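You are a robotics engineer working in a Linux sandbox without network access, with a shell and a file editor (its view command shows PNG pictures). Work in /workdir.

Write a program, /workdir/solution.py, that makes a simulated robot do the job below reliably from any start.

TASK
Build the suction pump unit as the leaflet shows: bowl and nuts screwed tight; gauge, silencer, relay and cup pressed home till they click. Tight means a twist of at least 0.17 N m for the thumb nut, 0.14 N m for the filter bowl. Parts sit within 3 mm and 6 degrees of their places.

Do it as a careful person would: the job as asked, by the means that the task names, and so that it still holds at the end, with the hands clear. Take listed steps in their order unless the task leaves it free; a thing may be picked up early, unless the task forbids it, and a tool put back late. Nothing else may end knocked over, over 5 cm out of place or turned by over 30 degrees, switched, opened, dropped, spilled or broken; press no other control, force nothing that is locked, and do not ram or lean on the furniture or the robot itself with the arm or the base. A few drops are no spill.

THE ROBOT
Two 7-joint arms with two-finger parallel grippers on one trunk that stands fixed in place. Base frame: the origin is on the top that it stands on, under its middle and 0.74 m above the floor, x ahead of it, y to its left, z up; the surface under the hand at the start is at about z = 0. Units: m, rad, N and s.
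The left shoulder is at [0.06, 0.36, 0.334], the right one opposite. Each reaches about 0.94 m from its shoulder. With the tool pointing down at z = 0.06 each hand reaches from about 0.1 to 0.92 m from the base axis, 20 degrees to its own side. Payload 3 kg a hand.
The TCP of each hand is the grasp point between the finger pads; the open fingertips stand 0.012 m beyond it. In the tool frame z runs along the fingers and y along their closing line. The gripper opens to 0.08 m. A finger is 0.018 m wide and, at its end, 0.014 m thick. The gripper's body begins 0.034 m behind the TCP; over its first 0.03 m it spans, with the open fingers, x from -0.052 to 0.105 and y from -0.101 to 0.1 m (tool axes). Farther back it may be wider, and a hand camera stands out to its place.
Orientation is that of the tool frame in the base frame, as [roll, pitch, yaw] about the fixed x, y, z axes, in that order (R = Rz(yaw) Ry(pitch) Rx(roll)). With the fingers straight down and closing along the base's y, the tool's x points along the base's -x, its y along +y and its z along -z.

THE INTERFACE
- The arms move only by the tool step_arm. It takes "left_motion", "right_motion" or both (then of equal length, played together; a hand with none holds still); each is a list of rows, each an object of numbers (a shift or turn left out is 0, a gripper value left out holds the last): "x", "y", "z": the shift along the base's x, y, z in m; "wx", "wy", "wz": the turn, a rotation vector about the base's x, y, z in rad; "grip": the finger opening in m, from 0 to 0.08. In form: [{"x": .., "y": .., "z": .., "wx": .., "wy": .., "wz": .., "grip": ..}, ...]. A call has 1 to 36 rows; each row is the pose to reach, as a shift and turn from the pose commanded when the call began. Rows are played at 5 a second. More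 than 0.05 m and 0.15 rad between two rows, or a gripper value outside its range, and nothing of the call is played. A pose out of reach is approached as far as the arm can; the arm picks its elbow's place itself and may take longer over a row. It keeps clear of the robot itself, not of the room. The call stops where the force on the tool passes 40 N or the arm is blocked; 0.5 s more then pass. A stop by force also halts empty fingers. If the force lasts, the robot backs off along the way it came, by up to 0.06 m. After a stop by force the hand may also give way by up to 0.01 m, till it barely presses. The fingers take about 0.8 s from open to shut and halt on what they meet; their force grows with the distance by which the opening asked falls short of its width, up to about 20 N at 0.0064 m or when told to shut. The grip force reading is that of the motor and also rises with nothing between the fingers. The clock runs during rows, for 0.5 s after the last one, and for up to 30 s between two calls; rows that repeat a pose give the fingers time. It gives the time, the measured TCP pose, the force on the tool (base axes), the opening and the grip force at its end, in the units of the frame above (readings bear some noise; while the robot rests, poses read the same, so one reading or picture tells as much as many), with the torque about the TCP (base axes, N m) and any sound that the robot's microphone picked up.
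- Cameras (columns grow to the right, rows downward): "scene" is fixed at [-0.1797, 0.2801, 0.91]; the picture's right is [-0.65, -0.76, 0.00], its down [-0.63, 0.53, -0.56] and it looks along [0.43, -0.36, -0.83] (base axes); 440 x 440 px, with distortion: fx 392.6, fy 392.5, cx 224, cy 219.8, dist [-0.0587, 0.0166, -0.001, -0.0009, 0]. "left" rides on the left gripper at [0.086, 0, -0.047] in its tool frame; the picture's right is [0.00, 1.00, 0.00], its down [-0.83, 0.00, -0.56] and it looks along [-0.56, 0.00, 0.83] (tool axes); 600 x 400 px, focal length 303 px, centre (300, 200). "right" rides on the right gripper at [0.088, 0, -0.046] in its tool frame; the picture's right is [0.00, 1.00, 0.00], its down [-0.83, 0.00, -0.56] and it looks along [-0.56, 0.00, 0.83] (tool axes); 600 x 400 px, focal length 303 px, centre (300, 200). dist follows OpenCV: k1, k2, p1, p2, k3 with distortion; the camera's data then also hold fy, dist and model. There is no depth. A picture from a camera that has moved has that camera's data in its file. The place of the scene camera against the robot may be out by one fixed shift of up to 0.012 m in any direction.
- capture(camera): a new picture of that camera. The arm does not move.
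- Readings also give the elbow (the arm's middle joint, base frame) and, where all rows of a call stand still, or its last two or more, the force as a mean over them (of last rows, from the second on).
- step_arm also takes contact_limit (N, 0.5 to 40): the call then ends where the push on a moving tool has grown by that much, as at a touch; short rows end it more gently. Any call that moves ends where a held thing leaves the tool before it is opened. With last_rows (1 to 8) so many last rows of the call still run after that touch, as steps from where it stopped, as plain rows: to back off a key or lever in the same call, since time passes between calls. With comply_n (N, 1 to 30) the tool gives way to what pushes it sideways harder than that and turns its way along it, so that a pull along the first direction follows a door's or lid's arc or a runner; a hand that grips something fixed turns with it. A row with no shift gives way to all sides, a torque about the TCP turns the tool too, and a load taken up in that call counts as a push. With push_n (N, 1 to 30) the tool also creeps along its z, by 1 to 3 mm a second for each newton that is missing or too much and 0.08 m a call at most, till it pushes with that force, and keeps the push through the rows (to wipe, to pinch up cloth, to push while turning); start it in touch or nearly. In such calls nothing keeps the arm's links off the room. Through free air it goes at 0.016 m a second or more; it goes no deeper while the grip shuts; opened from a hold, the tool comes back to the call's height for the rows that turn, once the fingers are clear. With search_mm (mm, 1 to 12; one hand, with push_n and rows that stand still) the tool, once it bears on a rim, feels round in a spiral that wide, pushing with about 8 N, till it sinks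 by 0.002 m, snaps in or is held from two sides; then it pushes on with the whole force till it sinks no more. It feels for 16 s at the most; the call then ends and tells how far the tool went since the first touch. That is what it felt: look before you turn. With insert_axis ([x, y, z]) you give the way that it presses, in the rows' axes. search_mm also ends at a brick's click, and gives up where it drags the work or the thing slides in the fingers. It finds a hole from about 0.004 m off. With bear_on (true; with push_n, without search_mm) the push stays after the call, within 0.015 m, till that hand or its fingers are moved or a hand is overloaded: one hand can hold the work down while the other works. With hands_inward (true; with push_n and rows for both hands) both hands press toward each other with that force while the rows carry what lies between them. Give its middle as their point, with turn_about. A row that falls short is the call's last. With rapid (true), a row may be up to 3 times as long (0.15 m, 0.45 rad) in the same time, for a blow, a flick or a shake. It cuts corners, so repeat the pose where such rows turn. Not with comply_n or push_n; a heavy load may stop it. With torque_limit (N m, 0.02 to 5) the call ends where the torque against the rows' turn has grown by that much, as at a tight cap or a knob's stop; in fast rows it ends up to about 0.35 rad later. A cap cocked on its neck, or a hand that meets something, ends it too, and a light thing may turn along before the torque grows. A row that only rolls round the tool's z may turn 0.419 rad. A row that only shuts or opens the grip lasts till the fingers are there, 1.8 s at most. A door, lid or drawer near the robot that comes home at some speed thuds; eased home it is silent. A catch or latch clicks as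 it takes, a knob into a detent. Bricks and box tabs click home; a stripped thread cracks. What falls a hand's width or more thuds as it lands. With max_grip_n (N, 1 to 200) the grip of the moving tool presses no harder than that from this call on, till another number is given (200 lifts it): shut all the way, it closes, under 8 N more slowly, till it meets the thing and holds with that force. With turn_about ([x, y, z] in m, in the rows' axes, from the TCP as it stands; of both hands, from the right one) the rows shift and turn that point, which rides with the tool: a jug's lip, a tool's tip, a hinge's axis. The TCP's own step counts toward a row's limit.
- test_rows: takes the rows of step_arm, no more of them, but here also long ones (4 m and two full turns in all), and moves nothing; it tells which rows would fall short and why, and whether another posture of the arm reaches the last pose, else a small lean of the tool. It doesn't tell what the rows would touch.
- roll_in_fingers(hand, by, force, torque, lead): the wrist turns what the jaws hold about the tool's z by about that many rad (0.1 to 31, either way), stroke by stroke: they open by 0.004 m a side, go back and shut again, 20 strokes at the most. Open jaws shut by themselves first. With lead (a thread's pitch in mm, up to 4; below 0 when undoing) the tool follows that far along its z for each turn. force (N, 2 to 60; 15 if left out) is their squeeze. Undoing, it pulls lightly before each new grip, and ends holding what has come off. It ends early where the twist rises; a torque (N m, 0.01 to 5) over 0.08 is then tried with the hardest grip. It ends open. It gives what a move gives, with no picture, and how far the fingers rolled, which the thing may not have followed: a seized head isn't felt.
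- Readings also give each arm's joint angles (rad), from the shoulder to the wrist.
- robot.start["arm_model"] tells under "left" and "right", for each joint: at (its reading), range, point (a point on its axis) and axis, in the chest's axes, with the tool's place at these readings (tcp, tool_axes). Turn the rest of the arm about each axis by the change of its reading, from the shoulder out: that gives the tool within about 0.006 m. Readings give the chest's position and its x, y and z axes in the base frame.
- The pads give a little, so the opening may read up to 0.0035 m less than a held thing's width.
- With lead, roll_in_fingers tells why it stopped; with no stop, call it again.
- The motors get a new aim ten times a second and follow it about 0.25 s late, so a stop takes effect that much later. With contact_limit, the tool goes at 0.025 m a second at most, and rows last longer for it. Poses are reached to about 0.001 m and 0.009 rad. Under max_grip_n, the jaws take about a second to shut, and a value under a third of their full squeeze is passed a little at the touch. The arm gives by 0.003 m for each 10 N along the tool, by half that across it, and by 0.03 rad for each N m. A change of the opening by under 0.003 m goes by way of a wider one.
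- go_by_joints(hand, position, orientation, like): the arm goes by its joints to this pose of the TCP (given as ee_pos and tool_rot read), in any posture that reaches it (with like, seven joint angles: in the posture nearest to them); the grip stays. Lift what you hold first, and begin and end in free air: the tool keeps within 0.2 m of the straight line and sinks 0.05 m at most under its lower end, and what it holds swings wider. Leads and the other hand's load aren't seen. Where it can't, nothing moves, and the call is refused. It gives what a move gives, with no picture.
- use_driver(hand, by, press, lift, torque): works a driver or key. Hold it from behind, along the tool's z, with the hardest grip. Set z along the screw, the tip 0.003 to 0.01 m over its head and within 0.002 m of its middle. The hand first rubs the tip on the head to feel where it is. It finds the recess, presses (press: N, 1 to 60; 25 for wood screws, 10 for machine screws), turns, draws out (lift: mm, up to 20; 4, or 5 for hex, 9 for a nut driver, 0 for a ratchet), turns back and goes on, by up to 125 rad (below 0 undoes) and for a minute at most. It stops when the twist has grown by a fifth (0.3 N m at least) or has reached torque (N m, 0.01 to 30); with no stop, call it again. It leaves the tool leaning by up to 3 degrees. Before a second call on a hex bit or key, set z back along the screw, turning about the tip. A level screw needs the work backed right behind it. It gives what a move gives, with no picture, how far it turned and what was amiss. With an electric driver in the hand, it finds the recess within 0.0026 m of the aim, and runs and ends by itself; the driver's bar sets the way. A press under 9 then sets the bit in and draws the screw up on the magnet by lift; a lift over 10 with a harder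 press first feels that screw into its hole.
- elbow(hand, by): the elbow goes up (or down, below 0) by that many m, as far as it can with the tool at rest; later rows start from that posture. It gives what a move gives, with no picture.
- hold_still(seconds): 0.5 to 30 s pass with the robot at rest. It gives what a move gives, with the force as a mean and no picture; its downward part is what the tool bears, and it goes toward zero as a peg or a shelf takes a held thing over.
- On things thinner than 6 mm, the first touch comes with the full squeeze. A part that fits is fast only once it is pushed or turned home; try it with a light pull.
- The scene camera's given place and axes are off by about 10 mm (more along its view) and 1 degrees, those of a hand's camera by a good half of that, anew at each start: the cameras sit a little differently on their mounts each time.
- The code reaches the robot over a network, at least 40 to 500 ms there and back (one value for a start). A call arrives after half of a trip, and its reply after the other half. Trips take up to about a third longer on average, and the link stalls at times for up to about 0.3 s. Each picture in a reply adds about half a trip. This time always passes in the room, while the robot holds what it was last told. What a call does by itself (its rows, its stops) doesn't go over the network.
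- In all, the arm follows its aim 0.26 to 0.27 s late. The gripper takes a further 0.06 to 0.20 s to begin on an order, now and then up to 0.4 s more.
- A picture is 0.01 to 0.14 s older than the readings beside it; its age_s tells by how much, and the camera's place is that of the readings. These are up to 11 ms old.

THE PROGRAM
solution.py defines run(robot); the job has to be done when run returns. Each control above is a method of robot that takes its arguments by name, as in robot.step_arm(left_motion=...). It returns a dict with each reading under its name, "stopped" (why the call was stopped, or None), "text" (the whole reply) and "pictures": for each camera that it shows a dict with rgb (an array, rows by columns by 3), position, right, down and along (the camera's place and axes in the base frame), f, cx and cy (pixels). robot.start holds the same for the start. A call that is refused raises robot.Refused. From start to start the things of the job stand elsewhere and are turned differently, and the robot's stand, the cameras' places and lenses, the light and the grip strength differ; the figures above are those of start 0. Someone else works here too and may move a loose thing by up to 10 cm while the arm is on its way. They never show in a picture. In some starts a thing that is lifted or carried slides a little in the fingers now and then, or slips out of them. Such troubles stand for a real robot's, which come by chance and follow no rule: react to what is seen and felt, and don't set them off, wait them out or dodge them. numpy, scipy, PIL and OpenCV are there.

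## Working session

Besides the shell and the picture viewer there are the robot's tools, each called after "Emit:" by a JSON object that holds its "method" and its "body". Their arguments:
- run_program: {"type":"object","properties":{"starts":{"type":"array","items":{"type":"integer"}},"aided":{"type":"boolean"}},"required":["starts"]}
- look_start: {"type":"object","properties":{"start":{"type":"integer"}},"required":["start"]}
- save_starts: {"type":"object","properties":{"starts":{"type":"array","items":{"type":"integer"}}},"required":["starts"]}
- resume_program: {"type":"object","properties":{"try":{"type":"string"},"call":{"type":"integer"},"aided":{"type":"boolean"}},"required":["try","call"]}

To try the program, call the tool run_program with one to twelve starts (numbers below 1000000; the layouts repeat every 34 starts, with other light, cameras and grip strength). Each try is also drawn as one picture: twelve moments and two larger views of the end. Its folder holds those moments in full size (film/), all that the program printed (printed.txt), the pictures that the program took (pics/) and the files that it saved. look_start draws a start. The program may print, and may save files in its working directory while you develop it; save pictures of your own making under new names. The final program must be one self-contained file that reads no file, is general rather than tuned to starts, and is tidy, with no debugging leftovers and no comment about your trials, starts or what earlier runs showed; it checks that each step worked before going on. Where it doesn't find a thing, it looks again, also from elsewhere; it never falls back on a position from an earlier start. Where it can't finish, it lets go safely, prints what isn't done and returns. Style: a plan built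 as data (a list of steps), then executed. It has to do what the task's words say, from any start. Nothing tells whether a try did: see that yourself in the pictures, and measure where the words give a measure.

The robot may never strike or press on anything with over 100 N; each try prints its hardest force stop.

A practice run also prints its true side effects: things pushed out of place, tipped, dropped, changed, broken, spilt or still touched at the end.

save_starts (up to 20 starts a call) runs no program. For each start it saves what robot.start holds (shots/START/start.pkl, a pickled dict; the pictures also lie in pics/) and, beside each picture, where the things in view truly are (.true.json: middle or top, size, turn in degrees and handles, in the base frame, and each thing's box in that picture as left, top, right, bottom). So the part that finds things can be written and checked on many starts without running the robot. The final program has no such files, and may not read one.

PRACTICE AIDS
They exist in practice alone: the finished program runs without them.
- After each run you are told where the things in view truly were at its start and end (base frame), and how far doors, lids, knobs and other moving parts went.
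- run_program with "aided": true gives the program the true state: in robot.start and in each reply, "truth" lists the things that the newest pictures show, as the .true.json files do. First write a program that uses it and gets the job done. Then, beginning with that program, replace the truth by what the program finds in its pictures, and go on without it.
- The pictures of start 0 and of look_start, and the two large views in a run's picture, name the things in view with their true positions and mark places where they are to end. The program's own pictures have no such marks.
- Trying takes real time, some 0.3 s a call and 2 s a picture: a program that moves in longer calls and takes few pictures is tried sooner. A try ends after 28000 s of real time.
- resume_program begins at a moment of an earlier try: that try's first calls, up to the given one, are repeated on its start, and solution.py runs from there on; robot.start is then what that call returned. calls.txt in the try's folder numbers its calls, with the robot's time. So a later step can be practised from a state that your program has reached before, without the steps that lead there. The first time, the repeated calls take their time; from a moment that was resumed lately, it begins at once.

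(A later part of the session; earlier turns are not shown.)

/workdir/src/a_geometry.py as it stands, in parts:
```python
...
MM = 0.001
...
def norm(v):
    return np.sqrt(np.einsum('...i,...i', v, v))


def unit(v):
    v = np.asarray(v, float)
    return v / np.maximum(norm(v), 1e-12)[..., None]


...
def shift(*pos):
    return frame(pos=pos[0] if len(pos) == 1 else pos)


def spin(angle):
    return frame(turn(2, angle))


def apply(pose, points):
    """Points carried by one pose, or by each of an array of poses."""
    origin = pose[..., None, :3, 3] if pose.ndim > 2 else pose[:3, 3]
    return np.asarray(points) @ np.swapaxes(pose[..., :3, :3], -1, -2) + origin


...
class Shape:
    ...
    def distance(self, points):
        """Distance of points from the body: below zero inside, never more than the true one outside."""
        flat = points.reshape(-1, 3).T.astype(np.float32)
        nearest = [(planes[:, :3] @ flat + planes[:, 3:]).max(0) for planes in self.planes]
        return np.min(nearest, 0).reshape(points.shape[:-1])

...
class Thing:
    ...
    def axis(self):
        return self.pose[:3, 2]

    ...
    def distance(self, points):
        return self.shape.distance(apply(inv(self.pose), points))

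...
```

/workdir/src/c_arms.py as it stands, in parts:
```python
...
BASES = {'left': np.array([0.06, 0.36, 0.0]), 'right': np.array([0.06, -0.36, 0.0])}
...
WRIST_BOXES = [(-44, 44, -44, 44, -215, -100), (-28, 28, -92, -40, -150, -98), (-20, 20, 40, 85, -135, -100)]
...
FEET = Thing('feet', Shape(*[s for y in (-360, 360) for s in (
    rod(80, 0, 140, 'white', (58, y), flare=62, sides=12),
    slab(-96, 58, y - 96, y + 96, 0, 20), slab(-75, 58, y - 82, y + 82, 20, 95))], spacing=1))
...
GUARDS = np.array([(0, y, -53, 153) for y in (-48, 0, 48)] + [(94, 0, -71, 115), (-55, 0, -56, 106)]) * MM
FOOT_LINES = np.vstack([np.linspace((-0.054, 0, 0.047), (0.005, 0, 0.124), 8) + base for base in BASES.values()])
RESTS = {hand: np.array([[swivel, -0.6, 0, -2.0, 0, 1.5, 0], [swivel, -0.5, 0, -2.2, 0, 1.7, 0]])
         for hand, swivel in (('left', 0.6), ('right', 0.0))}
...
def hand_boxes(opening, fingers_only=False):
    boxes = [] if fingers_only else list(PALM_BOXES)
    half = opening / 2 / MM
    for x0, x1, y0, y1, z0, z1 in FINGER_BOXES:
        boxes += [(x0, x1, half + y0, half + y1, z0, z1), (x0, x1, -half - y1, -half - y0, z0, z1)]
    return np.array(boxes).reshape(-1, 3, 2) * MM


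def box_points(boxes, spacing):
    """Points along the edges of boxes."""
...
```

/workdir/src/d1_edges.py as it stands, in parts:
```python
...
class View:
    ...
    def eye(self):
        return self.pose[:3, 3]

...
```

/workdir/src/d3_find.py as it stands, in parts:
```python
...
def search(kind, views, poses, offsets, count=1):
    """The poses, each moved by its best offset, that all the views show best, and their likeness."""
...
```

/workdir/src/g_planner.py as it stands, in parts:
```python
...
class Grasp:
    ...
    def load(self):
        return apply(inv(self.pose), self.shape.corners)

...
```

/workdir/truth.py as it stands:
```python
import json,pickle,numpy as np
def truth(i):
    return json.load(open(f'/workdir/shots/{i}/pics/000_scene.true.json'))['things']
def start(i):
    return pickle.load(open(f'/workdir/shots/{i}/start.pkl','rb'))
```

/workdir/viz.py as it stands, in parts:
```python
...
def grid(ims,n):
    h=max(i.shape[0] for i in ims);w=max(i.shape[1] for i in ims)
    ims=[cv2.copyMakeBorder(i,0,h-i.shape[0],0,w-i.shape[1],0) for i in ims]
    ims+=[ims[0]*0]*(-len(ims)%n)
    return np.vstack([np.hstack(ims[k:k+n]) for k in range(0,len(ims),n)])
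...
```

Emit:
{"method": "run_program", "body": {"starts": [9,43,77,111,145,179], "aided": true}}

```text
start 9: the program ran to its end; ended at 25 s after 229 calls; force stops 0; side effects: none; picture: runs/028_start9/film.png
truly, at the start (base frame, m): pump chassis middle [0.306, -0.165, 0.041], turned -87.0 degrees; rubber pad middle [0.17, 0.049, 0.006], turned -66.0 degrees; vacuum pump middle [0.201, 0.221, 0.03], turned -103.0 degrees; clamp plate middle [0.43, 0.08, 0.023], turned -90.0 degrees; filter element middle [0.462, -0.499, 0.015], turned -41.0 degrees; valve coil middle [0.394, -0.51, 0.015], turned 24.0 degrees; thumb nut middle [0.478, -0.075, 0.007], turned -123.0 degrees; thumb nut middle [0.535, 0.14, 0.007], turned -170.0 degrees; thumb nut middle [0.172, -0.2, 0.007], turned -28.0 degrees; filter bowl middle [0.468, -0.341, 0.024], turned 162.0 degrees; vacuum gauge middle [0.177, -0.135, 0.021], turned -154.0 degrees; bronze silencer middle [0.168, -0.441, 0.022], turned 27.0 degrees; relay middle [0.47, -0.225, 0.016], turned 5.0 degrees; suction cup middle [0.216, -0.33, 0.022], turned 28.0 degrees; leaflet middle [0.631, -0.263, 0.154], turned -93.0 degrees; large parts board middle [0.345, 0.08, 0.01], turned -90.0 degrees
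truly, at the end (base frame, m): pump chassis middle [0.306, -0.165, 0.041], turned -87.0 degrees; rubber pad middle [0.17, 0.049, 0.006], turned -66.0 degrees; vacuum pump middle [0.201, 0.221, 0.03], turned -103.0 degrees; clamp plate middle [0.43, 0.08, 0.023], turned -90.0 degrees; filter element middle [0.462, -0.499, 0.015], turned -41.0 degrees; valve coil middle [0.394, -0.51, 0.015], turned 24.0 degrees; thumb nut middle [0.478, -0.075, 0.007], turned -123.0 degrees; thumb nut middle [0.535, 0.14, 0.007], turned -170.0 degrees; thumb nut middle [0.172, -0.2, 0.007], turned -28.0 degrees; filter bowl middle [0.468, -0.341, 0.024], turned 162.0 degrees; vacuum gauge middle [0.177, -0.135, 0.021], turned -154.0 degrees; bronze silencer middle [0.168, -0.441, 0.022], turned 27.0 degrees; relay middle [0.47, -0.225, 0.016], turned 5.0 degrees; suction cup middle [0.216, -0.33, 0.022], turned 28.0 degrees
226

start 43: the program ran to its end; ended at 32 s after 224 calls; force stops 0; side effects: none; picture: runs/028_start43/film.png
truly, at the start (base frame, m): pump chassis middle [0.306, -0.165, 0.041], turned -87.0 degrees; rubber pad middle [0.17, 0.049, 0.006], turned -66.0 degrees; vacuum pump middle [0.201, 0.221, 0.03], turned -103.0 degrees; clamp plate middle [0.43, 0.08, 0.023], turned -90.0 degrees; filter element middle [0.462, -0.499, 0.015], turned -41.0 degrees; valve coil middle [0.394, -0.51, 0.015], turned 24.0 degrees; thumb nut middle [0.478, -0.075, 0.007], turned -123.0 degrees; thumb nut middle [0.535, 0.14, 0.007], turned -170.0 degrees; thumb nut middle [0.172, -0.2, 0.007], turned -28.0 degrees; filter bowl middle [0.468, -0.341, 0.024], turned 162.0 degrees; vacuum gauge middle [0.177, -0.135, 0.021], turned -154.0 degrees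; relay middle [0.47, -0.225, 0.016], turned 5.0 degrees; suction cup middle [0.216, -0.33, 0.022], turned 28.0 degrees; leaflet middle [0.631, -0.263, 0.154], turned -93.0 degrees; large parts board middle [0.345, 0.08, 0.01], turned -90.0 degrees; red plug middle [0.41, 0.274, 0.008], turned -90.0 degrees
truly, at the end (base frame, m): pump chassis middle [0.306, -0.165, 0.041], turned -87.0 degrees; rubber pad middle [0.17, 0.049, 0.006], turned -66.0 degrees; vacuum pump middle [0.201, 0.221, 0.03], turned -103.0 degrees; clamp plate middle [0.43, 0.08, 0.023], turned -90.0 degrees; filter element middle [0.462, -0.499, 0.015], turned -41.0 degrees; valve coil middle [0.394, -0.51, 0.015], turned 24.0 degrees; thumb nut middle [0.478, -0.075, 0.007], turned -123.0 degrees; thumb nut middle [0.535, 0.14, 0.007], turned -170.0 degrees; thumb nut middle [0.172, -0.2, 0.007], turned -28.0 degrees; filter bowl middle [0.468, -0.341, 0.024], turned 162.0 degrees; vacuum gauge middle [0.177, -0.135, 0.021], turned -154.0 degrees; bronze silencer middle [0.168, -0.441, 0.022], turned 27.0 degrees; relay middle [0.47, -0.225, 0.016], turned 5.0 degrees; suction cup middle [0.216, -0.33, 0.022], turned 28.0 degrees
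221

start 77: the program ran to its end; ended at 66 s after 193 calls; force stops 0; side effects: none; picture: runs/028_start77/film.png
truly, at the start (base frame, m): pump chassis middle [0.306, -0.165, 0.041], turned -87.0 degrees; rubber pad middle [0.17, 0.049, 0.006], turned -66.0 degrees; vacuum pump middle [0.201, 0.221, 0.03], turned -103.0 degrees; clamp plate middle [0.43, 0.08, 0.023], turned -90.0 degrees; filter element middle [0.462, -0.499, 0.015], turned -41.0 degrees; valve coil middle [0.394, -0.51, 0.015], turned 24.0 degrees; thumb nut middle [0.478, -0.075, 0.007], turned -123.0 degrees; thumb nut middle [0.535, 0.14, 0.007], turned -170.0 degrees; thumb nut middle [0.172, -0.2, 0.007], turned -28.0 degrees; filter bowl middle [0.468, -0.341, 0.024], turned 162.0 degrees; vacuum gauge middle [0.177, -0.135, 0.021], turned -154.0 degrees; relay middle [0.47, -0.225, 0.016], turned 5.0 degrees; suction cup middle [0.216, -0.33, 0.022], turned 28.0 degrees; leaflet middle [0.631, -0.263, 0.154], turned -93.0 degrees; large parts board middle [0.345, 0.08, 0.01], turned -90.0 degrees; small parts board middle [0.29, -0.397, 0.014], turned -90.0 degrees
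truly, at the end (base frame, m): pump chassis middle [0.306, -0.165, 0.041], turned -87.0 degrees; rubber pad middle [0.17, 0.049, 0.006], turned -66.0 degrees; vacuum pump middle [0.201, 0.221, 0.03], turned -103.0 degrees; clamp plate middle [0.43, 0.08, 0.023], turned -90.0 degrees; filter element middle [0.462, -0.499, 0.015], turned -41.0 degrees; valve coil middle [0.394, -0.51, 0.015], turned 24.0 degrees; thumb nut middle [0.478, -0.075, 0.007], turned -123.0 degrees; thumb nut middle [0.535, 0.14, 0.007], turned -170.0 degrees; thumb nut middle [0.172, -0.2, 0.007], turned -28.0 degrees; filter bowl middle [0.468, -0.341, 0.024], turned 162.0 degrees; vacuum gauge middle [0.177, -0.135, 0.021], turned -154.0 degrees; relay middle [0.47, -0.225, 0.016], turned 5.0 degrees; suction cup middle [0.216, -0.33, 0.022], turned 28.0 degrees
190

start 111: the program ran to its end; ended at 53 s after 208 calls; force stops 0; side effects: none; picture: runs/028_start111/film.png
truly, at the start (base frame, m): pump chassis middle [0.306, -0.165, 0.041], turned -87.0 degrees; rubber pad middle [0.17, 0.049, 0.006], turned -66.0 degrees; vacuum pump middle [0.201, 0.221, 0.03], turned -103.0 degrees; clamp plate middle [0.43, 0.08, 0.023], turned -90.0 degrees; filter element middle [0.462, -0.499, 0.015], turned -41.0 degrees; valve coil middle [0.394, -0.51, 0.015], turned 24.0 degrees; thumb nut middle [0.478, -0.075, 0.007], turned -123.0 degrees; thumb nut middle [0.535, 0.14, 0.007], turned -170.0 degrees; thumb nut middle [0.172, -0.2, 0.007], turned -28.0 degrees; filter bowl middle [0.468, -0.341, 0.024], turned 162.0 degrees; vacuum gauge middle [0.177, -0.135, 0.021], turned -154.0 degrees; bronze silencer middle [0.168, -0.441, 0.022], turned 27.0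 degrees; relay middle [0.47, -0.225, 0.016], turned 5.0 degrees; suction cup middle [0.216, -0.33, 0.022], turned 28.0 degrees; leaflet middle [0.631, -0.263, 0.154], turned -93.0 degrees; large parts board middle [0.345, 0.08, 0.01], turned -90.0 degrees
truly, at the end (base frame, m): pump chassis middle [0.306, -0.165, 0.041], turned -87.0 degrees; rubber pad middle [0.17, 0.049, 0.006], turned -66.0 degrees; vacuum pump middle [0.201, 0.221, 0.03], turned -103.0 degrees; clamp plate middle [0.43, 0.08, 0.023], turned -90.0 degrees; filter element middle [0.462, -0.499, 0.015], turned -41.0 degrees; valve coil middle [0.394, -0.51, 0.015], turned 24.0 degrees; thumb nut middle [0.478, -0.075, 0.007], turned -123.0 degrees; thumb nut middle [0.535, 0.14, 0.007], turned -170.0 degrees; thumb nut middle [0.172, -0.2, 0.007], turned -28.0 degrees; filter bowl middle [0.468, -0.341, 0.024], turned 162.0 degrees; vacuum gauge middle [0.177, -0.135, 0.021], turned -154.0 degrees; bronze silencer middle [0.168, -0.441, 0.022], turned 27.0 degrees; relay middle [0.47, -0.225, 0.016], turned 5.0 degrees; suction cup middle [0.216, -0.33, 0.022], turned 28.0 degrees
205

start 145: the program ran to its end; ended at 49 s after 199 calls; force stops 0; side effects: none; picture: runs/028_start145/film.png
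truly, at the start (base frame, m): pump chassis middle [0.306, -0.165, 0.041], turned -87.0 degrees; rubber pad middle [0.17, 0.049, 0.006], turned -66.0 degrees; vacuum pump middle [0.201, 0.221, 0.03], turned -103.0 degrees; clamp plate middle [0.43, 0.08, 0.023], turned -90.0 degrees; filter element middle [0.462, -0.499, 0.015], turned -41.0 degrees; valve coil middle [0.394, -0.51, 0.015], turned 24.0 degrees; thumb nut middle [0.478, -0.075, 0.007], turned -123.0 degrees; thumb nut middle [0.535, 0.14, 0.007], turned -170.0 degrees; thumb nut middle [0.172, -0.2, 0.007], turned -28.0 degrees; filter bowl middle [0.468, -0.341, 0.024], turned 162.0 degrees; vacuum gauge middle [0.177, -0.135, 0.021], turned -154.0 degrees; bronze silencer middle [0.168, -0.441, 0.022], turned 27.0 degrees; relay middle [0.47, -0.225, 0.016], turned 5.0 degrees; suction cup middle [0.216, -0.33, 0.022], turned 28.0 degrees; leaflet middle [0.631, -0.263, 0.154], turned -93.0 degrees; small parts board middle [0.29, -0.397, 0.014], turned -90.0 degrees
truly, at the end (base frame, m): pump chassis middle [0.306, -0.165, 0.041], turned -87.0 degrees; rubber pad middle [0.17, 0.049, 0.006], turned -66.0 degrees; vacuum pump middle [0.201, 0.221, 0.03], turned -103.0 degrees; clamp plate middle [0.43, 0.08, 0.023], turned -90.0 degrees; filter element middle [0.462, -0.499, 0.015], turned -41.0 degrees; valve coil middle [0.394, -0.51, 0.015], turned 24.0 degrees; thumb nut middle [0.478, -0.075, 0.007], turned -123.0 degrees; thumb nut middle [0.535, 0.14, 0.007], turned -170.0 degrees; thumb nut middle [0.172, -0.2, 0.007], turned -28.0 degrees; filter bowl middle [0.468, -0.341, 0.024], turned 162.0 degrees; vacuum gauge middle [0.177, -0.135, 0.021], turned -154.0 degrees; bronze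 silencer middle [0.168, -0.441, 0.022], turned 27.0 degrees; relay middle [0.47, -0.225, 0.016], turned 5.0 degrees; suction cup middle [0.216, -0.33, 0.022], turned 28.0 degrees
196

start 179: the program ran to its end; ended at 33 s after 203 calls; force stops 0; side effects: none; picture: runs/028_start179/film.png
truly, at the start (base frame, m): pump chassis middle [0.306, -0.165, 0.041], turned -87.0 degrees; rubber pad middle [0.17, 0.049, 0.006], turned -66.0 degrees; vacuum pump middle [0.201, 0.221, 0.03], turned -103.0 degrees; clamp plate middle [0.43, 0.08, 0.023], turned -90.0 degrees; filter element middle [0.462, -0.499, 0.015], turned -41.0 degrees; valve coil middle [0.394, -0.51, 0.015], turned 24.0 degrees; thumb nut middle [0.478, -0.075, 0.007], turned -123.0 degrees; thumb nut middle [0.535, 0.14, 0.007], turned -170.0 degrees; thumb nut middle [0.172, -0.2, 0.007], turned -28.0 degrees; filter bowl middle [0.468, -0.341, 0.024], turned 162.0 degrees; vacuum gauge middle [0.177, -0.135, 0.021], turned -154.0 degrees; bronze silencer middle [0.168, -0.441, 0.022], turned 27.0 degrees; relay middle [0.47, -0.225, 0.016], turned 5.0 degrees; suction cup middle [0.216, -0.33, 0.022], turned 28.0 degrees; leaflet middle [0.631, -0.263, 0.154], turned -93.0 degrees; small parts board middle [0.29, -0.397, 0.014], turned -90.0 degrees
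truly, at the end (base frame, m): pump chassis middle [0.306, -0.165, 0.041], turned -87.0 degrees; rubber pad middle [0.17, 0.049, 0.006], turned -66.0 degrees; vacuum pump middle [0.201, 0.221, 0.03], turned -103.0 degrees; clamp plate middle [0.43, 0.08, 0.023], turned -90.0 degrees; filter element middle [0.462, -0.499, 0.015], turned -41.0 degrees; valve coil middle [0.394, -0.51, 0.015], turned 24.0 degrees; thumb nut middle [0.478, -0.075, 0.007], turned -123.0 degrees; thumb nut middle [0.535, 0.14, 0.007], turned -170.0 degrees; thumb nut middle [0.172, -0.2, 0.007], turned -28.0 degrees; filter bowl middle [0.468, -0.341, 0.024], turned 162.0 degrees; vacuum gauge middle [0.177, -0.135, 0.021], turned -154.0 degrees; bronze silencer middle [0.168, -0.441, 0.022], turned 27.0 degrees; relay middle [0.47, -0.225, 0.016], turned 5.0 degrees; suction cup middle [0.216, -0.33, 0.022], turned 28.0 degrees
199
```

```bash
cd /workdir && for s in 9 43 77 111 145 179; do cp runs/028_start$s/out.pkl data/probe_$s.pkl; done; cat > t83.py <<'EOF'
from dev import *
O=sum((load(f) for f in glob.glob('data/probe_*.pkl')),[]);D=[];C=Counter()
for o in O:
    m=re.search(r'short: row ([\d, ]+) \((.*)',o['text'])
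    if not m: C['ok']+=1;D.append((shift(-BASES[o['foot']])@o['line'][-1],o,0));continue
    rows=[int(x) for x in m[1].split(',')];k=rows[0]
    why=m[2].split(':')[1].split(';')[0]
    if k<3: C['early'+why]+=1;continue
    if 'meet' not in why: C[why]+=1;continue
    if rows!=list(range(k,30)): C['gaps']+=1;continue
    s=float(re.search(r'short by ([\d.]+) m',m[2])[1]);C['s%.3f'%s]+=1
    L=o['line'];P=L[k-1].copy();P[:3,3]+=min(s,.0045)*unit(L[1][:3,3]-L[2][:3,3])
    D.append((shift(-BASES[o['foot']])@P,o,1))
print(C)
pickle.dump(D,open('data/bound.pkl','wb'))
PS=np.array([d[0] for d in D if d[2]]);
g=(norm(apply(PS,GUARDS[:,:3])[:,:,None]-(FOOT_LINES[:8]-BASES['left'])).min(2)-GUARDS[:,3])*1e3
print(len(PS),np.percentile(g.min(1),[0,1,5,25,50,75,95,99,100]))
for k in range(5): print(k,(g.argmin(1)==k).sum(),np.percentile(g.min(1)[g.argmin(1)==k],[0,5,25,50,75,95,100]) if (g.argmin(1)==k).any() else '')
for hf in {(d[1]['hand'],d[1]['foot']) for d in D}:
    w=[(d[1]['hand'],d[1]['foot'])==hf for d in D if d[2]];print(hf,sum(w),np.percentile(g.min(1)[w],[0,5,25,50,75,95,100]))
EOF
python3 t83.py
```

```text
Counter({'s0.004': 337, "early the arm would meet the robot's body": 334, 's0.003': 225, 'early joint 4 at its end (1 is at the shoulder)': 120, 'early joint 2, 4 at its end (1 is at the shoulder)': 92, 's0.005': 40, 'ok': 29, ' joint 4 at its end (1 is at the shoulder)': 22, 'early the arm would meet the other arm': 16, 'early joint 4, 7 at its end (1 is at the shoulder)': 8, ' joint 1, 4 at its end (1 is at the shoulder)': 5, 'early joint 2, 4, 7 at its end (1 is at the shoulder)': 3, 'early joint 2, 7 at its end (1 is at the shoulder)': 3, ' joint 4, 7 at its end (1 is at the shoulder)': 2, 'gaps': 1})
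602 [-14.962 -13.276 -10.017  -2.735   1.667   5.795  12.138  18.636  21.702]
0 159 [-14.608 -11.453  -6.023  -1.281   5.135  13.282  21.702]
1 4 [ 3.645  4.553  8.184 12.654 16.827 19.746 20.476]
2 233 [-14.962 -10.947  -3.846   0.624   5.626  13.498  21.45 ]
3 181 [-8.876 -5.328  0.112  3.83   5.883  9.105 17.833]
4 25 [-5.149 -3.868 -1.526  2.129  7.652 14.944 18.158]
('right', 'left') 171 [-12.21   -9.032  -1.375   2.35    6.085  13.307  21.702]
('right', 'right') 249 [-14.962 -10.948  -5.061  -0.083   4.853  13.345  21.45 ]
('left', 'left') 89 [-13.394  -7.457  -1.022   3.952   6.603  10.672  13.53 ]
('left', 'right') 93 [-12.994  -7.915  -1.87    3.92    6.397  11.657  17.833]
```

```bash
cd /workdir && cat > t84.py <<'EOF'
from dev import *
from scipy.optimize import least_squares
D=load('data/bound.pkl');PS=np.array([d[0] for d in D if d[2]]);PS[:,:3,3]*=1e3;R=PS[:,:3,:3];N=len(PS)
def model(x,nh,soft):
    H=x[:4*nh].reshape(-1,4);F=x[4*nh:].reshape(-1,4)
    W=apply(PS,H[:,:3]);v=W[:,:,None]-F[:,:3];n=norm(v);d=n-H[:,3,None]-F[:,3];u=v/n[...,None]
    m=d.min((1,2));w=np.exp(-(d-m[:,None,None])/soft);w/=w.sum((1,2),keepdims=True)
    r=m-soft*np.log(np.exp(-(d-m[:,None,None])/soft).sum((1,2)))
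    JH=np.concatenate([np.einsum('nhf,nhfi,nij->nhj',w,u,R),-w.sum(2)[...,None]],-1)
    JF=np.concatenate([-np.einsum('nhf,nhfi->nfi',w,u),-w.sum(1)[...,None]],-1)
    return r,np.hstack([JH.reshape(N,-1),JF.reshape(N,-1)])
def fitit(x0,nh,lam=.02):
    x=x0
    for soft in (4,1.5,.4,.05):
        x=least_squares(lambda x:np.r_[model(x,nh,soft)[0],lam*(x-x0)],x,lambda x:np.vstack([model(x,nh,soft)[1],lam*np.eye(len(x))]),loss='soft_l1',max_nfev=40).x
    return x,model(x,nh,.01)[0]
if __name__=='__main__':
  rng=np.random.default_rng(int(sys.argv[1]))
  H0=np.array([(0,-80,-55,45),(0,80,-55,45),(94,0,-60,40),(-40,0,-60,35),(0,0,-60,50),(0,-75,-95,45),(0,75,-95,45),(90,0,-45,40),(0,0,-150,70),(0,-70,-125,50)],float)
  F0=np.array([(0,0,60,80),(0,0,110,65),(-60,0,50,85),(30,0,20,50),(-20,40,20,55),(-20,-40,20,55),(0,0,180,60),(-100,0,30,50)],float)
  for nh,nf in ((4,3),(5,4),(7,6),(10,8)):
    best=[]
    for t in range(4):
        x,r=fitit(np.r_[H0[:nh].ravel(),F0[:nf].ravel()]+rng.normal(0,10,4*(nh+nf)),nh);best.append((np.abs(r).mean(),x,r))
    c,x,r=min(best,key=first);print(nh,nf,round(c,2),np.percentile(r,[0,1,5,25,75,95,99,100]).round(1))
    if nh in(5,10): print(x[:4*nh].round().reshape(-1,4).astype(int).tolist(),x[4*nh:].round().reshape(-1,4).astype(int).tolist())
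EOF
(python3 t84.py 0 > o1.txt & python3 t84.py 1 > o2.txt; wait); cat o1.txt o2.txt
```

```text
4 3 3.59 [-14.4 -12.4  -8.4  -2.3   2.1   9.1  19.2  33.7]
5 4 3.48 [-14.3 -12.2  -9.7  -2.    1.7  10.   19.5  35.1]
[[0, -63, -53, 54], [0, 71, -54, 50], [88, 0, -71, 39], [-125, 39, -40, -45], [8, 1, -60, 81]] [[6, 7, 92, 79], [-1, 2, 139, 88], [-26, -6, 34, 79], [6, -6, 99, 78]]
7 6 2.97 [-13.7 -11.1  -7.7  -1.9   1.8   5.5  19.5  33.9]
10 8 2.83 [-12.9 -11.   -7.9  -1.5   1.4   5.7  21.8  31.5]
[[1, -44, -9, 41], [-2, 75, -56, 45], [92, 1, -78, 36], [4, 0, -63, 77], [3, 45, -1, 37], [-2, -75, -51, 43], [14, 94, -47, 22], [83, -1, -63, 36], [2, 9, -164, 69], [-13, -80, -133, 36]] [[3, -5, 83, 81], [17, -17, 135, 66], [-66, 5, 63, 76], [118, 46, -30, 11], [7, 9, 77, 78], [-9, -31, 40, 43], [3, 5, 126, 84], [-103, 18, 38, 48]]
4 3 3.59 [-14.4 -12.4  -8.4  -2.3   2.1   9.1  19.2  33.7]
5 4 3.39 [-14.3 -11.5  -7.8  -2.1   1.9   8.   19.9  33.8]
[[-2, -70, -54, 38], [-1, 69, -53, 41], [89, 1, -73, 28], [7, 2, -63, 71], [1, -42, -14, 37]] [[0, 1, 89, 97], [-1, 2, 136, 98], [-69, -2, 57, 86], [120, 105, 7, -10]]
7 6 3.02 [-13.9 -11.2  -8.1  -1.8   1.7   5.8  19.1  27.8]
10 8 2.45 [-12.3 -10.4  -7.6  -1.6   1.5   3.9  10.9  20.1]
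[[1, -44, -5, 45], [2, 44, -5, 45], [84, -1, -62, 41], [-52, 22, -45, 23], [-29, -11, -49, 47], [-3, -74, -53, 51], [-1, 78, -54, 50], [92, 2, -78, 43], [-1, 0, -146, 79], [7, -61, -125, 30]] [[12, -14, 78, 62], [0, 2, 127, 81], [-66, 14, 42, 64], [6, 8, 77, 73], [26, 53, 24, 20], [0, -74, 51, 3], [33, -69, 247, 39], [-97, 19, 30, 47]]
```

```bash
cd /workdir && cat > t85.py <<'EOF'
from dev import *
import matplotlib;matplotlib.use('Agg');import matplotlib.pyplot as plt
D=[d for d in load('data/bound.pkl') if d[2]];PS=np.array([d[0] for d in D])
B=hand_boxes(.08);groups=dict(palm=B[:2],bump=B[2:3],cam=B[3:5],fing=B[5:],wrist=np.reshape(WRIST_BOXES,(-1,3,2))*MM)
G={};PT={}
for n,b in groups.items():
    p=apply(PS,box_points(b,.004));d=FEET.distance(p+BASES['right']);k=d.argmin(1);G[n]=d.min(1)*1e3;PT[n]=p[np.arange(len(p)),k]*1e3
A=np.array(list(G.values()));w=A.argmin(0)
fig,ax=plt.subplots(2,2,figsize=(14,11))
for k,n in enumerate(G):
    print(n,(w==k).sum(),np.percentile(A[k],[0,1,5,10,25]).round(),np.percentile(A[k][w==k],[0,5,25,50,75,95,100]).round() if (w==k).any() else '')
    p=PT[n][w==k];ax[0,0].scatter(np.degrees(np.arctan2(p[:,1],p[:,0])),A[k][w==k],s=9,label=n);ax[0,1].scatter(p[:,2],A[k][w==k],s=9)
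    ax[1,0].scatter(norm(p[:,:2]),p[:,2],s=9);ax[1,1].scatter(p[:,0],p[:,1],s=9)
ax[0,0].legend();[a.grid() for a in ax.ravel()];ax[1,1].axis('equal');ax[1,0].axis('equal');plt.tight_layout();plt.savefig('pics/b1.png',dpi=75)
EOF
python3 t85.py
```

```text
Traceback (most recent call last):
  File "/workdir/t85.py", line 2, in <module>
    import matplotlib;matplotlib.use('Agg');import matplotlib.pyplot as plt
    ^^^^^^^^^^^^^^^^^
ModuleNotFoundError: No module named 'matplotlib'
```

```bash
cd /workdir && cat > plot.py <<'EOF'
import numpy as np,cv2
COL=[(255,0,0),(0,150,255),(0,170,0),(0,0,255),(200,0,200),(0,0,0),(128,128,0)]
def panel(series,W=520,H=400,title=''):
    im=np.full((H,W,3),255,np.uint8);X=np.hstack([s[0] for s in series]);Y=np.hstack([s[1] for s in series])
    x0,x1,y0,y1=X.min(),X.max(),Y.min(),Y.max();fx=lambda x:int(35+(x-x0)/(x1-x0+1e-9)*(W-45));fy=lambda y:int(H-20-(y-y0)/(y1-y0+1e-9)*(H-35))
    for lo,hi,ax in((x0,x1,0),(y0,y1,1)):
        st=min((s*10.**e for e in range(-3,5) for s in(1,2,5)),key=lambda s:abs((hi-lo)/s-7))
        for t in np.arange(np.ceil(lo/st)*st,hi,st):
            if ax: cv2.line(im,(30,fy(t)),(W,fy(t)),(220,)*3);cv2.putText(im,'%g'%round(t,4),(0,fy(t)+4),0,.38,(0,0,0))
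            else: cv2.line(im,(fx(t),0),(fx(t),H-15),(220,)*3);cv2.putText(im,'%g'%round(t,4),(fx(t)-10,H-3),0,.38,(0,0,0))
    for s,c in zip(series,COL):
        for x,y in zip(*s): cv2.circle(im,(fx(x),fy(y)),2,c,-1)
    cv2.putText(im,title,(40,12),0,.45,(0,0,0));return im
def save(f,ps,n=2): cv2.imwrite(f,np.vstack([np.hstack(ps[i:i+n]) for i in range(0,len(ps),n)]))
EOF
cat > t85.py <<'EOF'
from dev import *
import plot
D=[d for d in load('data/bound.pkl') if d[2]];PS=np.array([d[0] for d in D])
B=hand_boxes(.08);groups=dict(palm=B[:2],bump=B[2:3],cam=B[3:5],fing=B[5:],wrist=np.reshape(WRIST_BOXES,(-1,3,2))*MM)
G={};PT={}
for n,b in groups.items():
    p=apply(PS,box_points(b,.004));d=FEET.distance(p+BASES['right']);k=d.argmin(1);G[n]=d.min(1)*1e3;PT[n]=p[np.arange(len(p)),k]*1e3
A=np.array(list(G.values()));w=A.argmin(0);S=[[],[],[],[]]
for k,n in enumerate(G):
    print(n,(w==k).sum(),np.percentile(A[k],[0,1,5,10,25]).round(),np.percentile(A[k][w==k],[0,5,25,50,75,95,100]).round() if (w==k).any() else '')
    p=PT[n][w==k];S[0].append((np.degrees(np.arctan2(p[:,1],p[:,0])),A[k][w==k]));S[1].append((p[:,2],A[k][w==k]));S[2].append((norm(p[:,:2]),p[:,2]));S[3].append((p[:,0],p[:,1]))
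plot.save('pics/b1.png',[plot.panel(s,title=t) for s,t in zip(S,['gap/azimuth (blue palm, orange bump, green cam, red fing, mag wrist)','gap/z','z/r','y/x'])])
EOF
python3 t85.py
```

```text
palm 266 [-5.  9. 17. 21. 28.] [-5. 14. 24. 29. 32. 40. 52.]
bump 41 [20. 26. 35. 45. 70.] [20. 20. 32. 36. 39. 52. 60.]
cam 189 [ 0.  8. 16. 22. 29.] [ 0.  9. 21. 25. 32. 39. 47.]
fing 103 [-6.  7. 17. 22. 32.] [-6.  7. 16. 25. 31. 36. 44.]
wrist 3 [19. 27. 39. 46. 57.] [23. 23. 23. 24. 31. 37. 38.]
```

View /workdir/pics/b1.png

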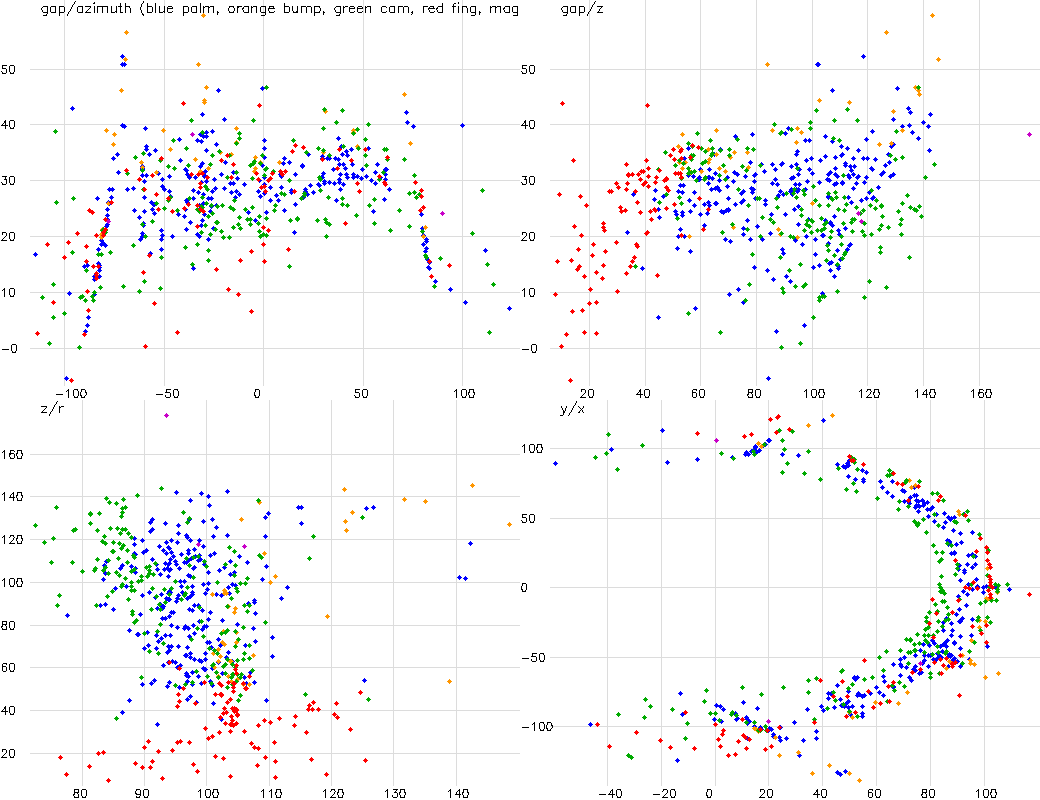

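```bash
cd /workdir && cat > t86.py <<'EOF'
from dev import *
from scipy.optimize import least_squares
D=[d for d in load('data/bound.pkl') if d[2]];PS=np.array([d[0] for d in D]);PS[:,:3,3]*=1e3;N=len(D)
Q1=np.array([d[1]['q'][0] if d[1]['hand']==d[1]['foot'] else RESTS[d[1]['foot']][0][0] for d in D]);T1=spin(Q1)
def segseg(p,q,a,b):
    d1,d2,r=q-p,b-a,p-a;A=(d1*d1).sum(-1)+1e-6;E=(d2*d2).sum(-1)+1e-6;F=(d2*r).sum(-1);C=(d1*r).sum(-1);B=(d1*d2).sum(-1)
    s=np.clip((B*F-C*E)/(A*E-B*B+1e-6),0,1);t=np.clip((B*s+F)/E,0,1);s=np.clip((B*t-C)/A,0,1)
    return norm(r+s[...,None]*d1-t[...,None]*d2)
def parts(x,nh):
    X=x.reshape(-1,7);H=X[:nh];F=X[nh:]
    H=np.vstack([H,H[:1]*[1,-1,1,1,-1,1,1]])
    p,q=apply(PS,H[:,:3]),apply(PS,H[:,3:6])
    a=np.tile(F[:,:3],(N,1,1));b=np.tile(F[:,3:6],(N,1,1));a[:,0]=apply(T1,F[:1,:3])[:,0];b[:,0]=apply(T1,F[:1,3:6])[:,0]
    return segseg(p[:,:,None],q[:,:,None],a[:,None],b[:,None])-H[:,6,None]-F[:,6]
H0=np.array([(0,48,0,0,55,-30,25),(0,-65,-58,0,65,-58,45),(90,0,-50,90,0,-70,35),(0,0,-60,0,0,-150,55),(-40,0,-50,-40,0,-70,25),(0,-70,-125,0,70,-115,30)],float)
F0=np.array([(0,0,190,0,-20,320,70),(-55,0,50,5,0,90,90),(0,0,60,0,0,110,80)],float)
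if __name__=='__main__':
  rng=np.random.default_rng(int(sys.argv[1]))
  for nh,nf in ((4,2),(6,3)):
    best=[]
    for t in range(4):
        x0=np.r_[H0[:nh].ravel(),F0[:nf].ravel()];x=x0+rng.normal(0,7,len(x0))
        for soft in (4,1.,.1):
            def f(x):
                d=parts(x,nh).reshape(N,-1);m=d.min(1);return m-soft*np.log(np.exp(-(d-m[:,None])/soft).sum(1))
            x=least_squares(lambda x:np.r_[f(x),.02*(x-x0)],x,loss='soft_l1',max_nfev=25).x
        r=f(x);best.append((np.abs(r).mean(),x,r))
    c,x,r=min(best,key=first);print(nh,nf,round(c,2),np.median(np.abs(r)).round(2),np.percentile(r,[0,1,5,25,75,95,99,100]).round(1));print(x.reshape(-1,7).round().astype(int).tolist())
    print(np.bincount(parts(x,nh).reshape(N,-1).argmin(1),minlength=(nh+1)*nf).reshape(nh+1,nf).tolist());np.save(f'data/cap{nh}_{sys.argv[1]}.npy',x)
EOF
(python3 t86.py 0 > o1.txt & python3 t86.py 1 > o2.txt; wait); cat o1.txt o2.txt
```

```text
4 2 2.54 1.81 [-13.4 -10.4  -7.9  -1.9   1.7   4.4   8.5  18.5]
[[1, 47, 4, -25, 39, -40, 25], [-2, -74, -53, -1, 77, -55, 37], [84, 0, -65, 91, 2, -76, 29], [-3, -1, -58, -1, 0, -158, 61], [18, 38, 136, -12, -75, 259, 57], [0, 2, 135, -1, 2, 71, 95]]
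[[0, 58], [4, 252], [10, 181], [27, 31], [1, 38]]
6 3 2.48 1.65 [-13.2 -11.5  -8.2  -1.8   1.6   3.9   6.7  21.6]
[[0, 45, 4, 3, 71, -30, 26], [-3, -74, -53, -1, 77, -54, 38], [84, -1, -64, 91, 2, -75, 31], [-2, -1, -56, -1, 0, -165, 63], [-42, 3, -51, -37, -4, -73, 12], [16, -67, -173, 6, 57, -116, 33], [14, 55, 242, -12, -75, 267, 55], [-59, -2, 69, 14, 19, 127, 73], [0, 2, 69, 0, 1, 135, 92]]
[[0, 0, 54], [0, 14, 211], [0, 30, 163], [27, 2, 43], [0, 0, 0], [6, 0, 0], [0, 0, 52]]
4 2 2.85 1.8 [-19.  -11.9  -8.5  -1.9   1.8   5.3   9.6  20.6]
[[4, 45, -5, -17, 44, -41, 37], [-1, -76, -55, -1, 77, -53, 41], [80, -1, -60, 90, 1, -68, 34], [-26, -1, -55, 1, -2, -187, 44], [4, 9, 133, -12, -68, 299, 83], [-35, 6, 153, 0, 2, 91, 90]]
[[0, 62], [32, 213], [70, 124], [29, 27], [3, 42]]
6 3 2.47 1.23 [-16.2 -11.4  -6.2  -1.2   1.2   6.2  15.5  23.9]
[[1, 47, 10, 8, 90, -51, 23], [-3, -78, -53, -3, 79, -55, 35], [84, 0, -65, 90, 1, -75, 31], [-1, 2, -61, 0, -20, -220, 66], [-9, -31, -38, -10, -3, -72, 44], [-9, -88, -117, 11, 66, -111, 23], [4, -16, 72, -26, -29, 312, 77], [-50, -2, 54, -1, 2, 90, 70], [4, 6, 67, 6, 6, 136, 87]]
[[47, 0, 78], [60, 0, 69], [63, 0, 134], [44, 0, 19], [5, 0, 4], [1, 0, 1], [25, 0, 52]]
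```

```bash
cd /workdir && cat > t87.py <<'EOF'
from t86 import *
import plot
x=np.load('data/cap4_0.npy');d=parts(x,4);r=d.reshape(N,-1).min(1);w=d.min(2).argmin(1);w[w==4]=0
hf=np.array([2*(e[1]['hand']=='left')+(e[1]['hand']!=e[1]['foot']) for e in D]);phi=np.array([e[1]['phi'] for e in D]);lean=np.array([e[1]['lean'] for e in D])
# direction of the foot in the tool frame
v=np.einsum('nij,ni->nj',PS[:,:3,:3],-PS[:,:3,3]*[1,1,0]);az=np.degrees(np.arctan2(v[:,1],v[:,0]))
q7=np.array([e[1]['q'][6] for e in D])
plot.save('pics/b1.png',[plot.panel([(phi[hf==k],r[hf==k]) for k in range(4)],title='res/phi blue rr, orange r-l, green ll, red l-r'),plot.panel([(lean[w==k],r[w==k]) for k in range(4)],title='res/lean; blue fing, orange palm, green cam, red wrist'),
 plot.panel([(az[w==k],r[w==k]) for k in range(4)],title='res/az in tool'),plot.panel([(PS[w==k,2,3],r[w==k]) for k in range(4)],title='res/z')])
EOF
python3 t87.py
```

```text
(no output)
```

View /workdir/pics/b1.png

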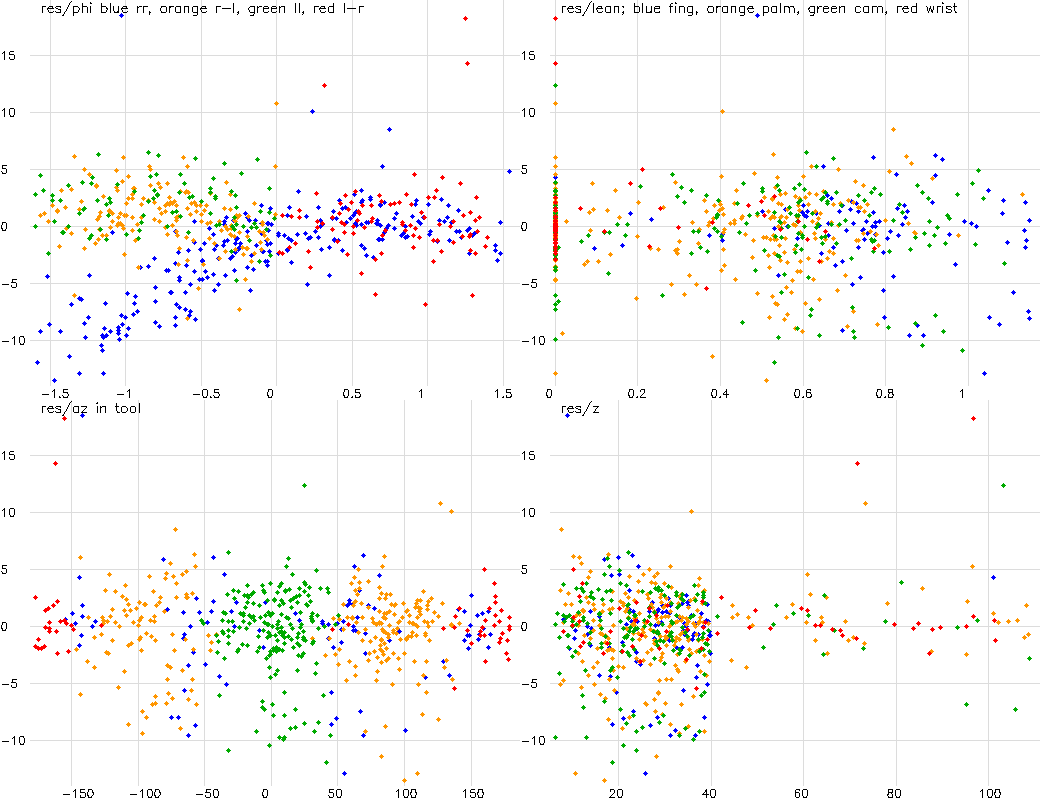

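```bash
cd /workdir && cat > t88.py <<'EOF'
from dev import *
from scipy.optimize import least_squares
D=[d for d in load('data/bound.pkl') if d[2]];PS=np.array([d[0] for d in D]);PS[:,:3,3]*=1e3;N=len(D)
M=np.diag([1,-1,1,1.]);L=np.array([d[1]['foot']=='left' for d in D]);PS[L]=M@PS[L]@M
def seg(p,a,b):
    t=np.clip(((p-a)@(b-a))/((b-a)@(b-a)+1e-9),0,1);return norm(p-a-t[...,None]*(b-a))
def balls(x):
    H=x[6:].reshape(-1,4);return np.vstack([H,H*[1,-1,1,1]])
def parts(x):
    H=balls(x);return seg(apply(PS,H[:,:3]),x[:3],x[3:6])-H[:,3]
H0=np.array([(0,47,4,120),(0,75,-54,132),(88,0,-70,124),(0,0,-60,156),(0,0,-158,156),(0,40,-60,140),(0,50,-30,120),(95,0,-45,110),(0,65,-120,125)],float)
if __name__=='__main__':
  rng=np.random.default_rng(int(sys.argv[1]))
  for nh in (5,6,9):
    best=[]
    for t in range(4):
        x0=np.r_[0,5,70,0,5,135,H0[:nh].ravel()];x=x0+rng.normal(0,5,len(x0))
        for soft in (3,1.,.02):
            def f(x):
                d=parts(x);m=d.min(1);return m-soft*np.log(np.exp(-(d-m[:,None])/soft).sum(1))
            x=least_squares(lambda x:np.r_[f(x),.01*(x-x0)],x,loss='soft_l1',max_nfev=40).x
        r=f(x);best.append((np.abs(r).mean(),x,r))
    c,x,r=min(best,key=first);print(nh,round(c,2),np.median(np.abs(r)).round(2),np.percentile(r,[0,1,5,25,75,95,99,100]).round(1));print(x[:6].round(1),x[6:].reshape(-1,4).round().astype(int).tolist(),np.bincount(parts(x).argmin(1)%nh))
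    np.save(f'data/cap{nh}_{sys.argv[1]}.npy',x)
EOF
(python3 t88.py 0 > o1.txt & python3 t88.py 1 > o2.txt; wait); cat o1.txt o2.txt
```

```text
5 1.89 0.98 [-9.6 -6.2 -3.2 -1.   0.9  3.3 21.  32.5]
[  5.3   6.1  63.4   5.8   6.7 134.2] [[0, 47, 5, 111], [0, 75, -53, 125], [91, 2, -69, 116], [-27, -10, -56, 124], [3, 0, -159, 153]] [ 90 263 188  60   1]
6 1.85 1.0 [-11.2  -6.8  -3.1  -1.    0.9   3.1  21.5  33.1]
[  5.3   6.1  63.4   5.9   6.7 134. ] [[0, 47, 5, 111], [0, 76, -53, 124], [91, -2, -70, 116], [-35, -11, -53, 116], [1, -7, -167, 149], [-19, 61, -49, 114]] [ 87 249 188  52   1  25]
9 1.31 0.64 [-9.4 -5.8 -2.5 -0.6  0.6  2.5 15.6 22. ]
[  5.2   6.2  62.8   6.    6.6 132.2] [[2, 49, 9, 107], [0, 77, -52, 123], [109, -12, -70, 97], [-44, 12, -50, 106], [3, 0, -159, 153], [-143, 104, -42, 19], [-6, 53, 1, 106], [95, -11, -52, 98], [-25, 105, -109, 87]] [ 68 245 103  54   1  15  20  87   9]
5 1.89 0.98 [-9.6 -6.2 -3.2 -1.   0.9  3.3 21.  32.5]
[  5.3   6.1  63.4   5.8   6.7 134.2] [[0, 47, 5, 111], [0, 75, -53, 125], [91, 2, -69, 116], [-27, 10, -56, 124], [3, 0, -159, 152]] [ 90 263 188  60   1]
6 1.55 0.95 [-15.2  -6.4  -3.   -0.9   0.9   2.6  14.1  18.9]
[  5.4   6.3  62.7   5.8   6.5 133.9] [[0, 47, 5, 110], [0, 77, -53, 124], [91, -2, -69, 115], [-42, -11, -50, 109], [3, 0, -159, 153], [-319, 254, 0, 231]] [ 91 258 188  52   1  12]
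9 1.19 0.53 [-9.5 -5.8 -1.9 -0.5  0.5  2.2 15.8 22.2]
[  5.5   6.4  63.5   5.9   6.6 132.1] [[0, 47, 4, 111], [11, 93, -47, 105], [109, -12, -69, 97], [-45, -12, -49, 105], [3, 0, -158, 153], [-8, 89, -49, 109], [-142, 104, -42, 19], [95, -11, -52, 99], [0, 64, -121, 125]] [ 91 126 103  54   1 125  16  86]
```

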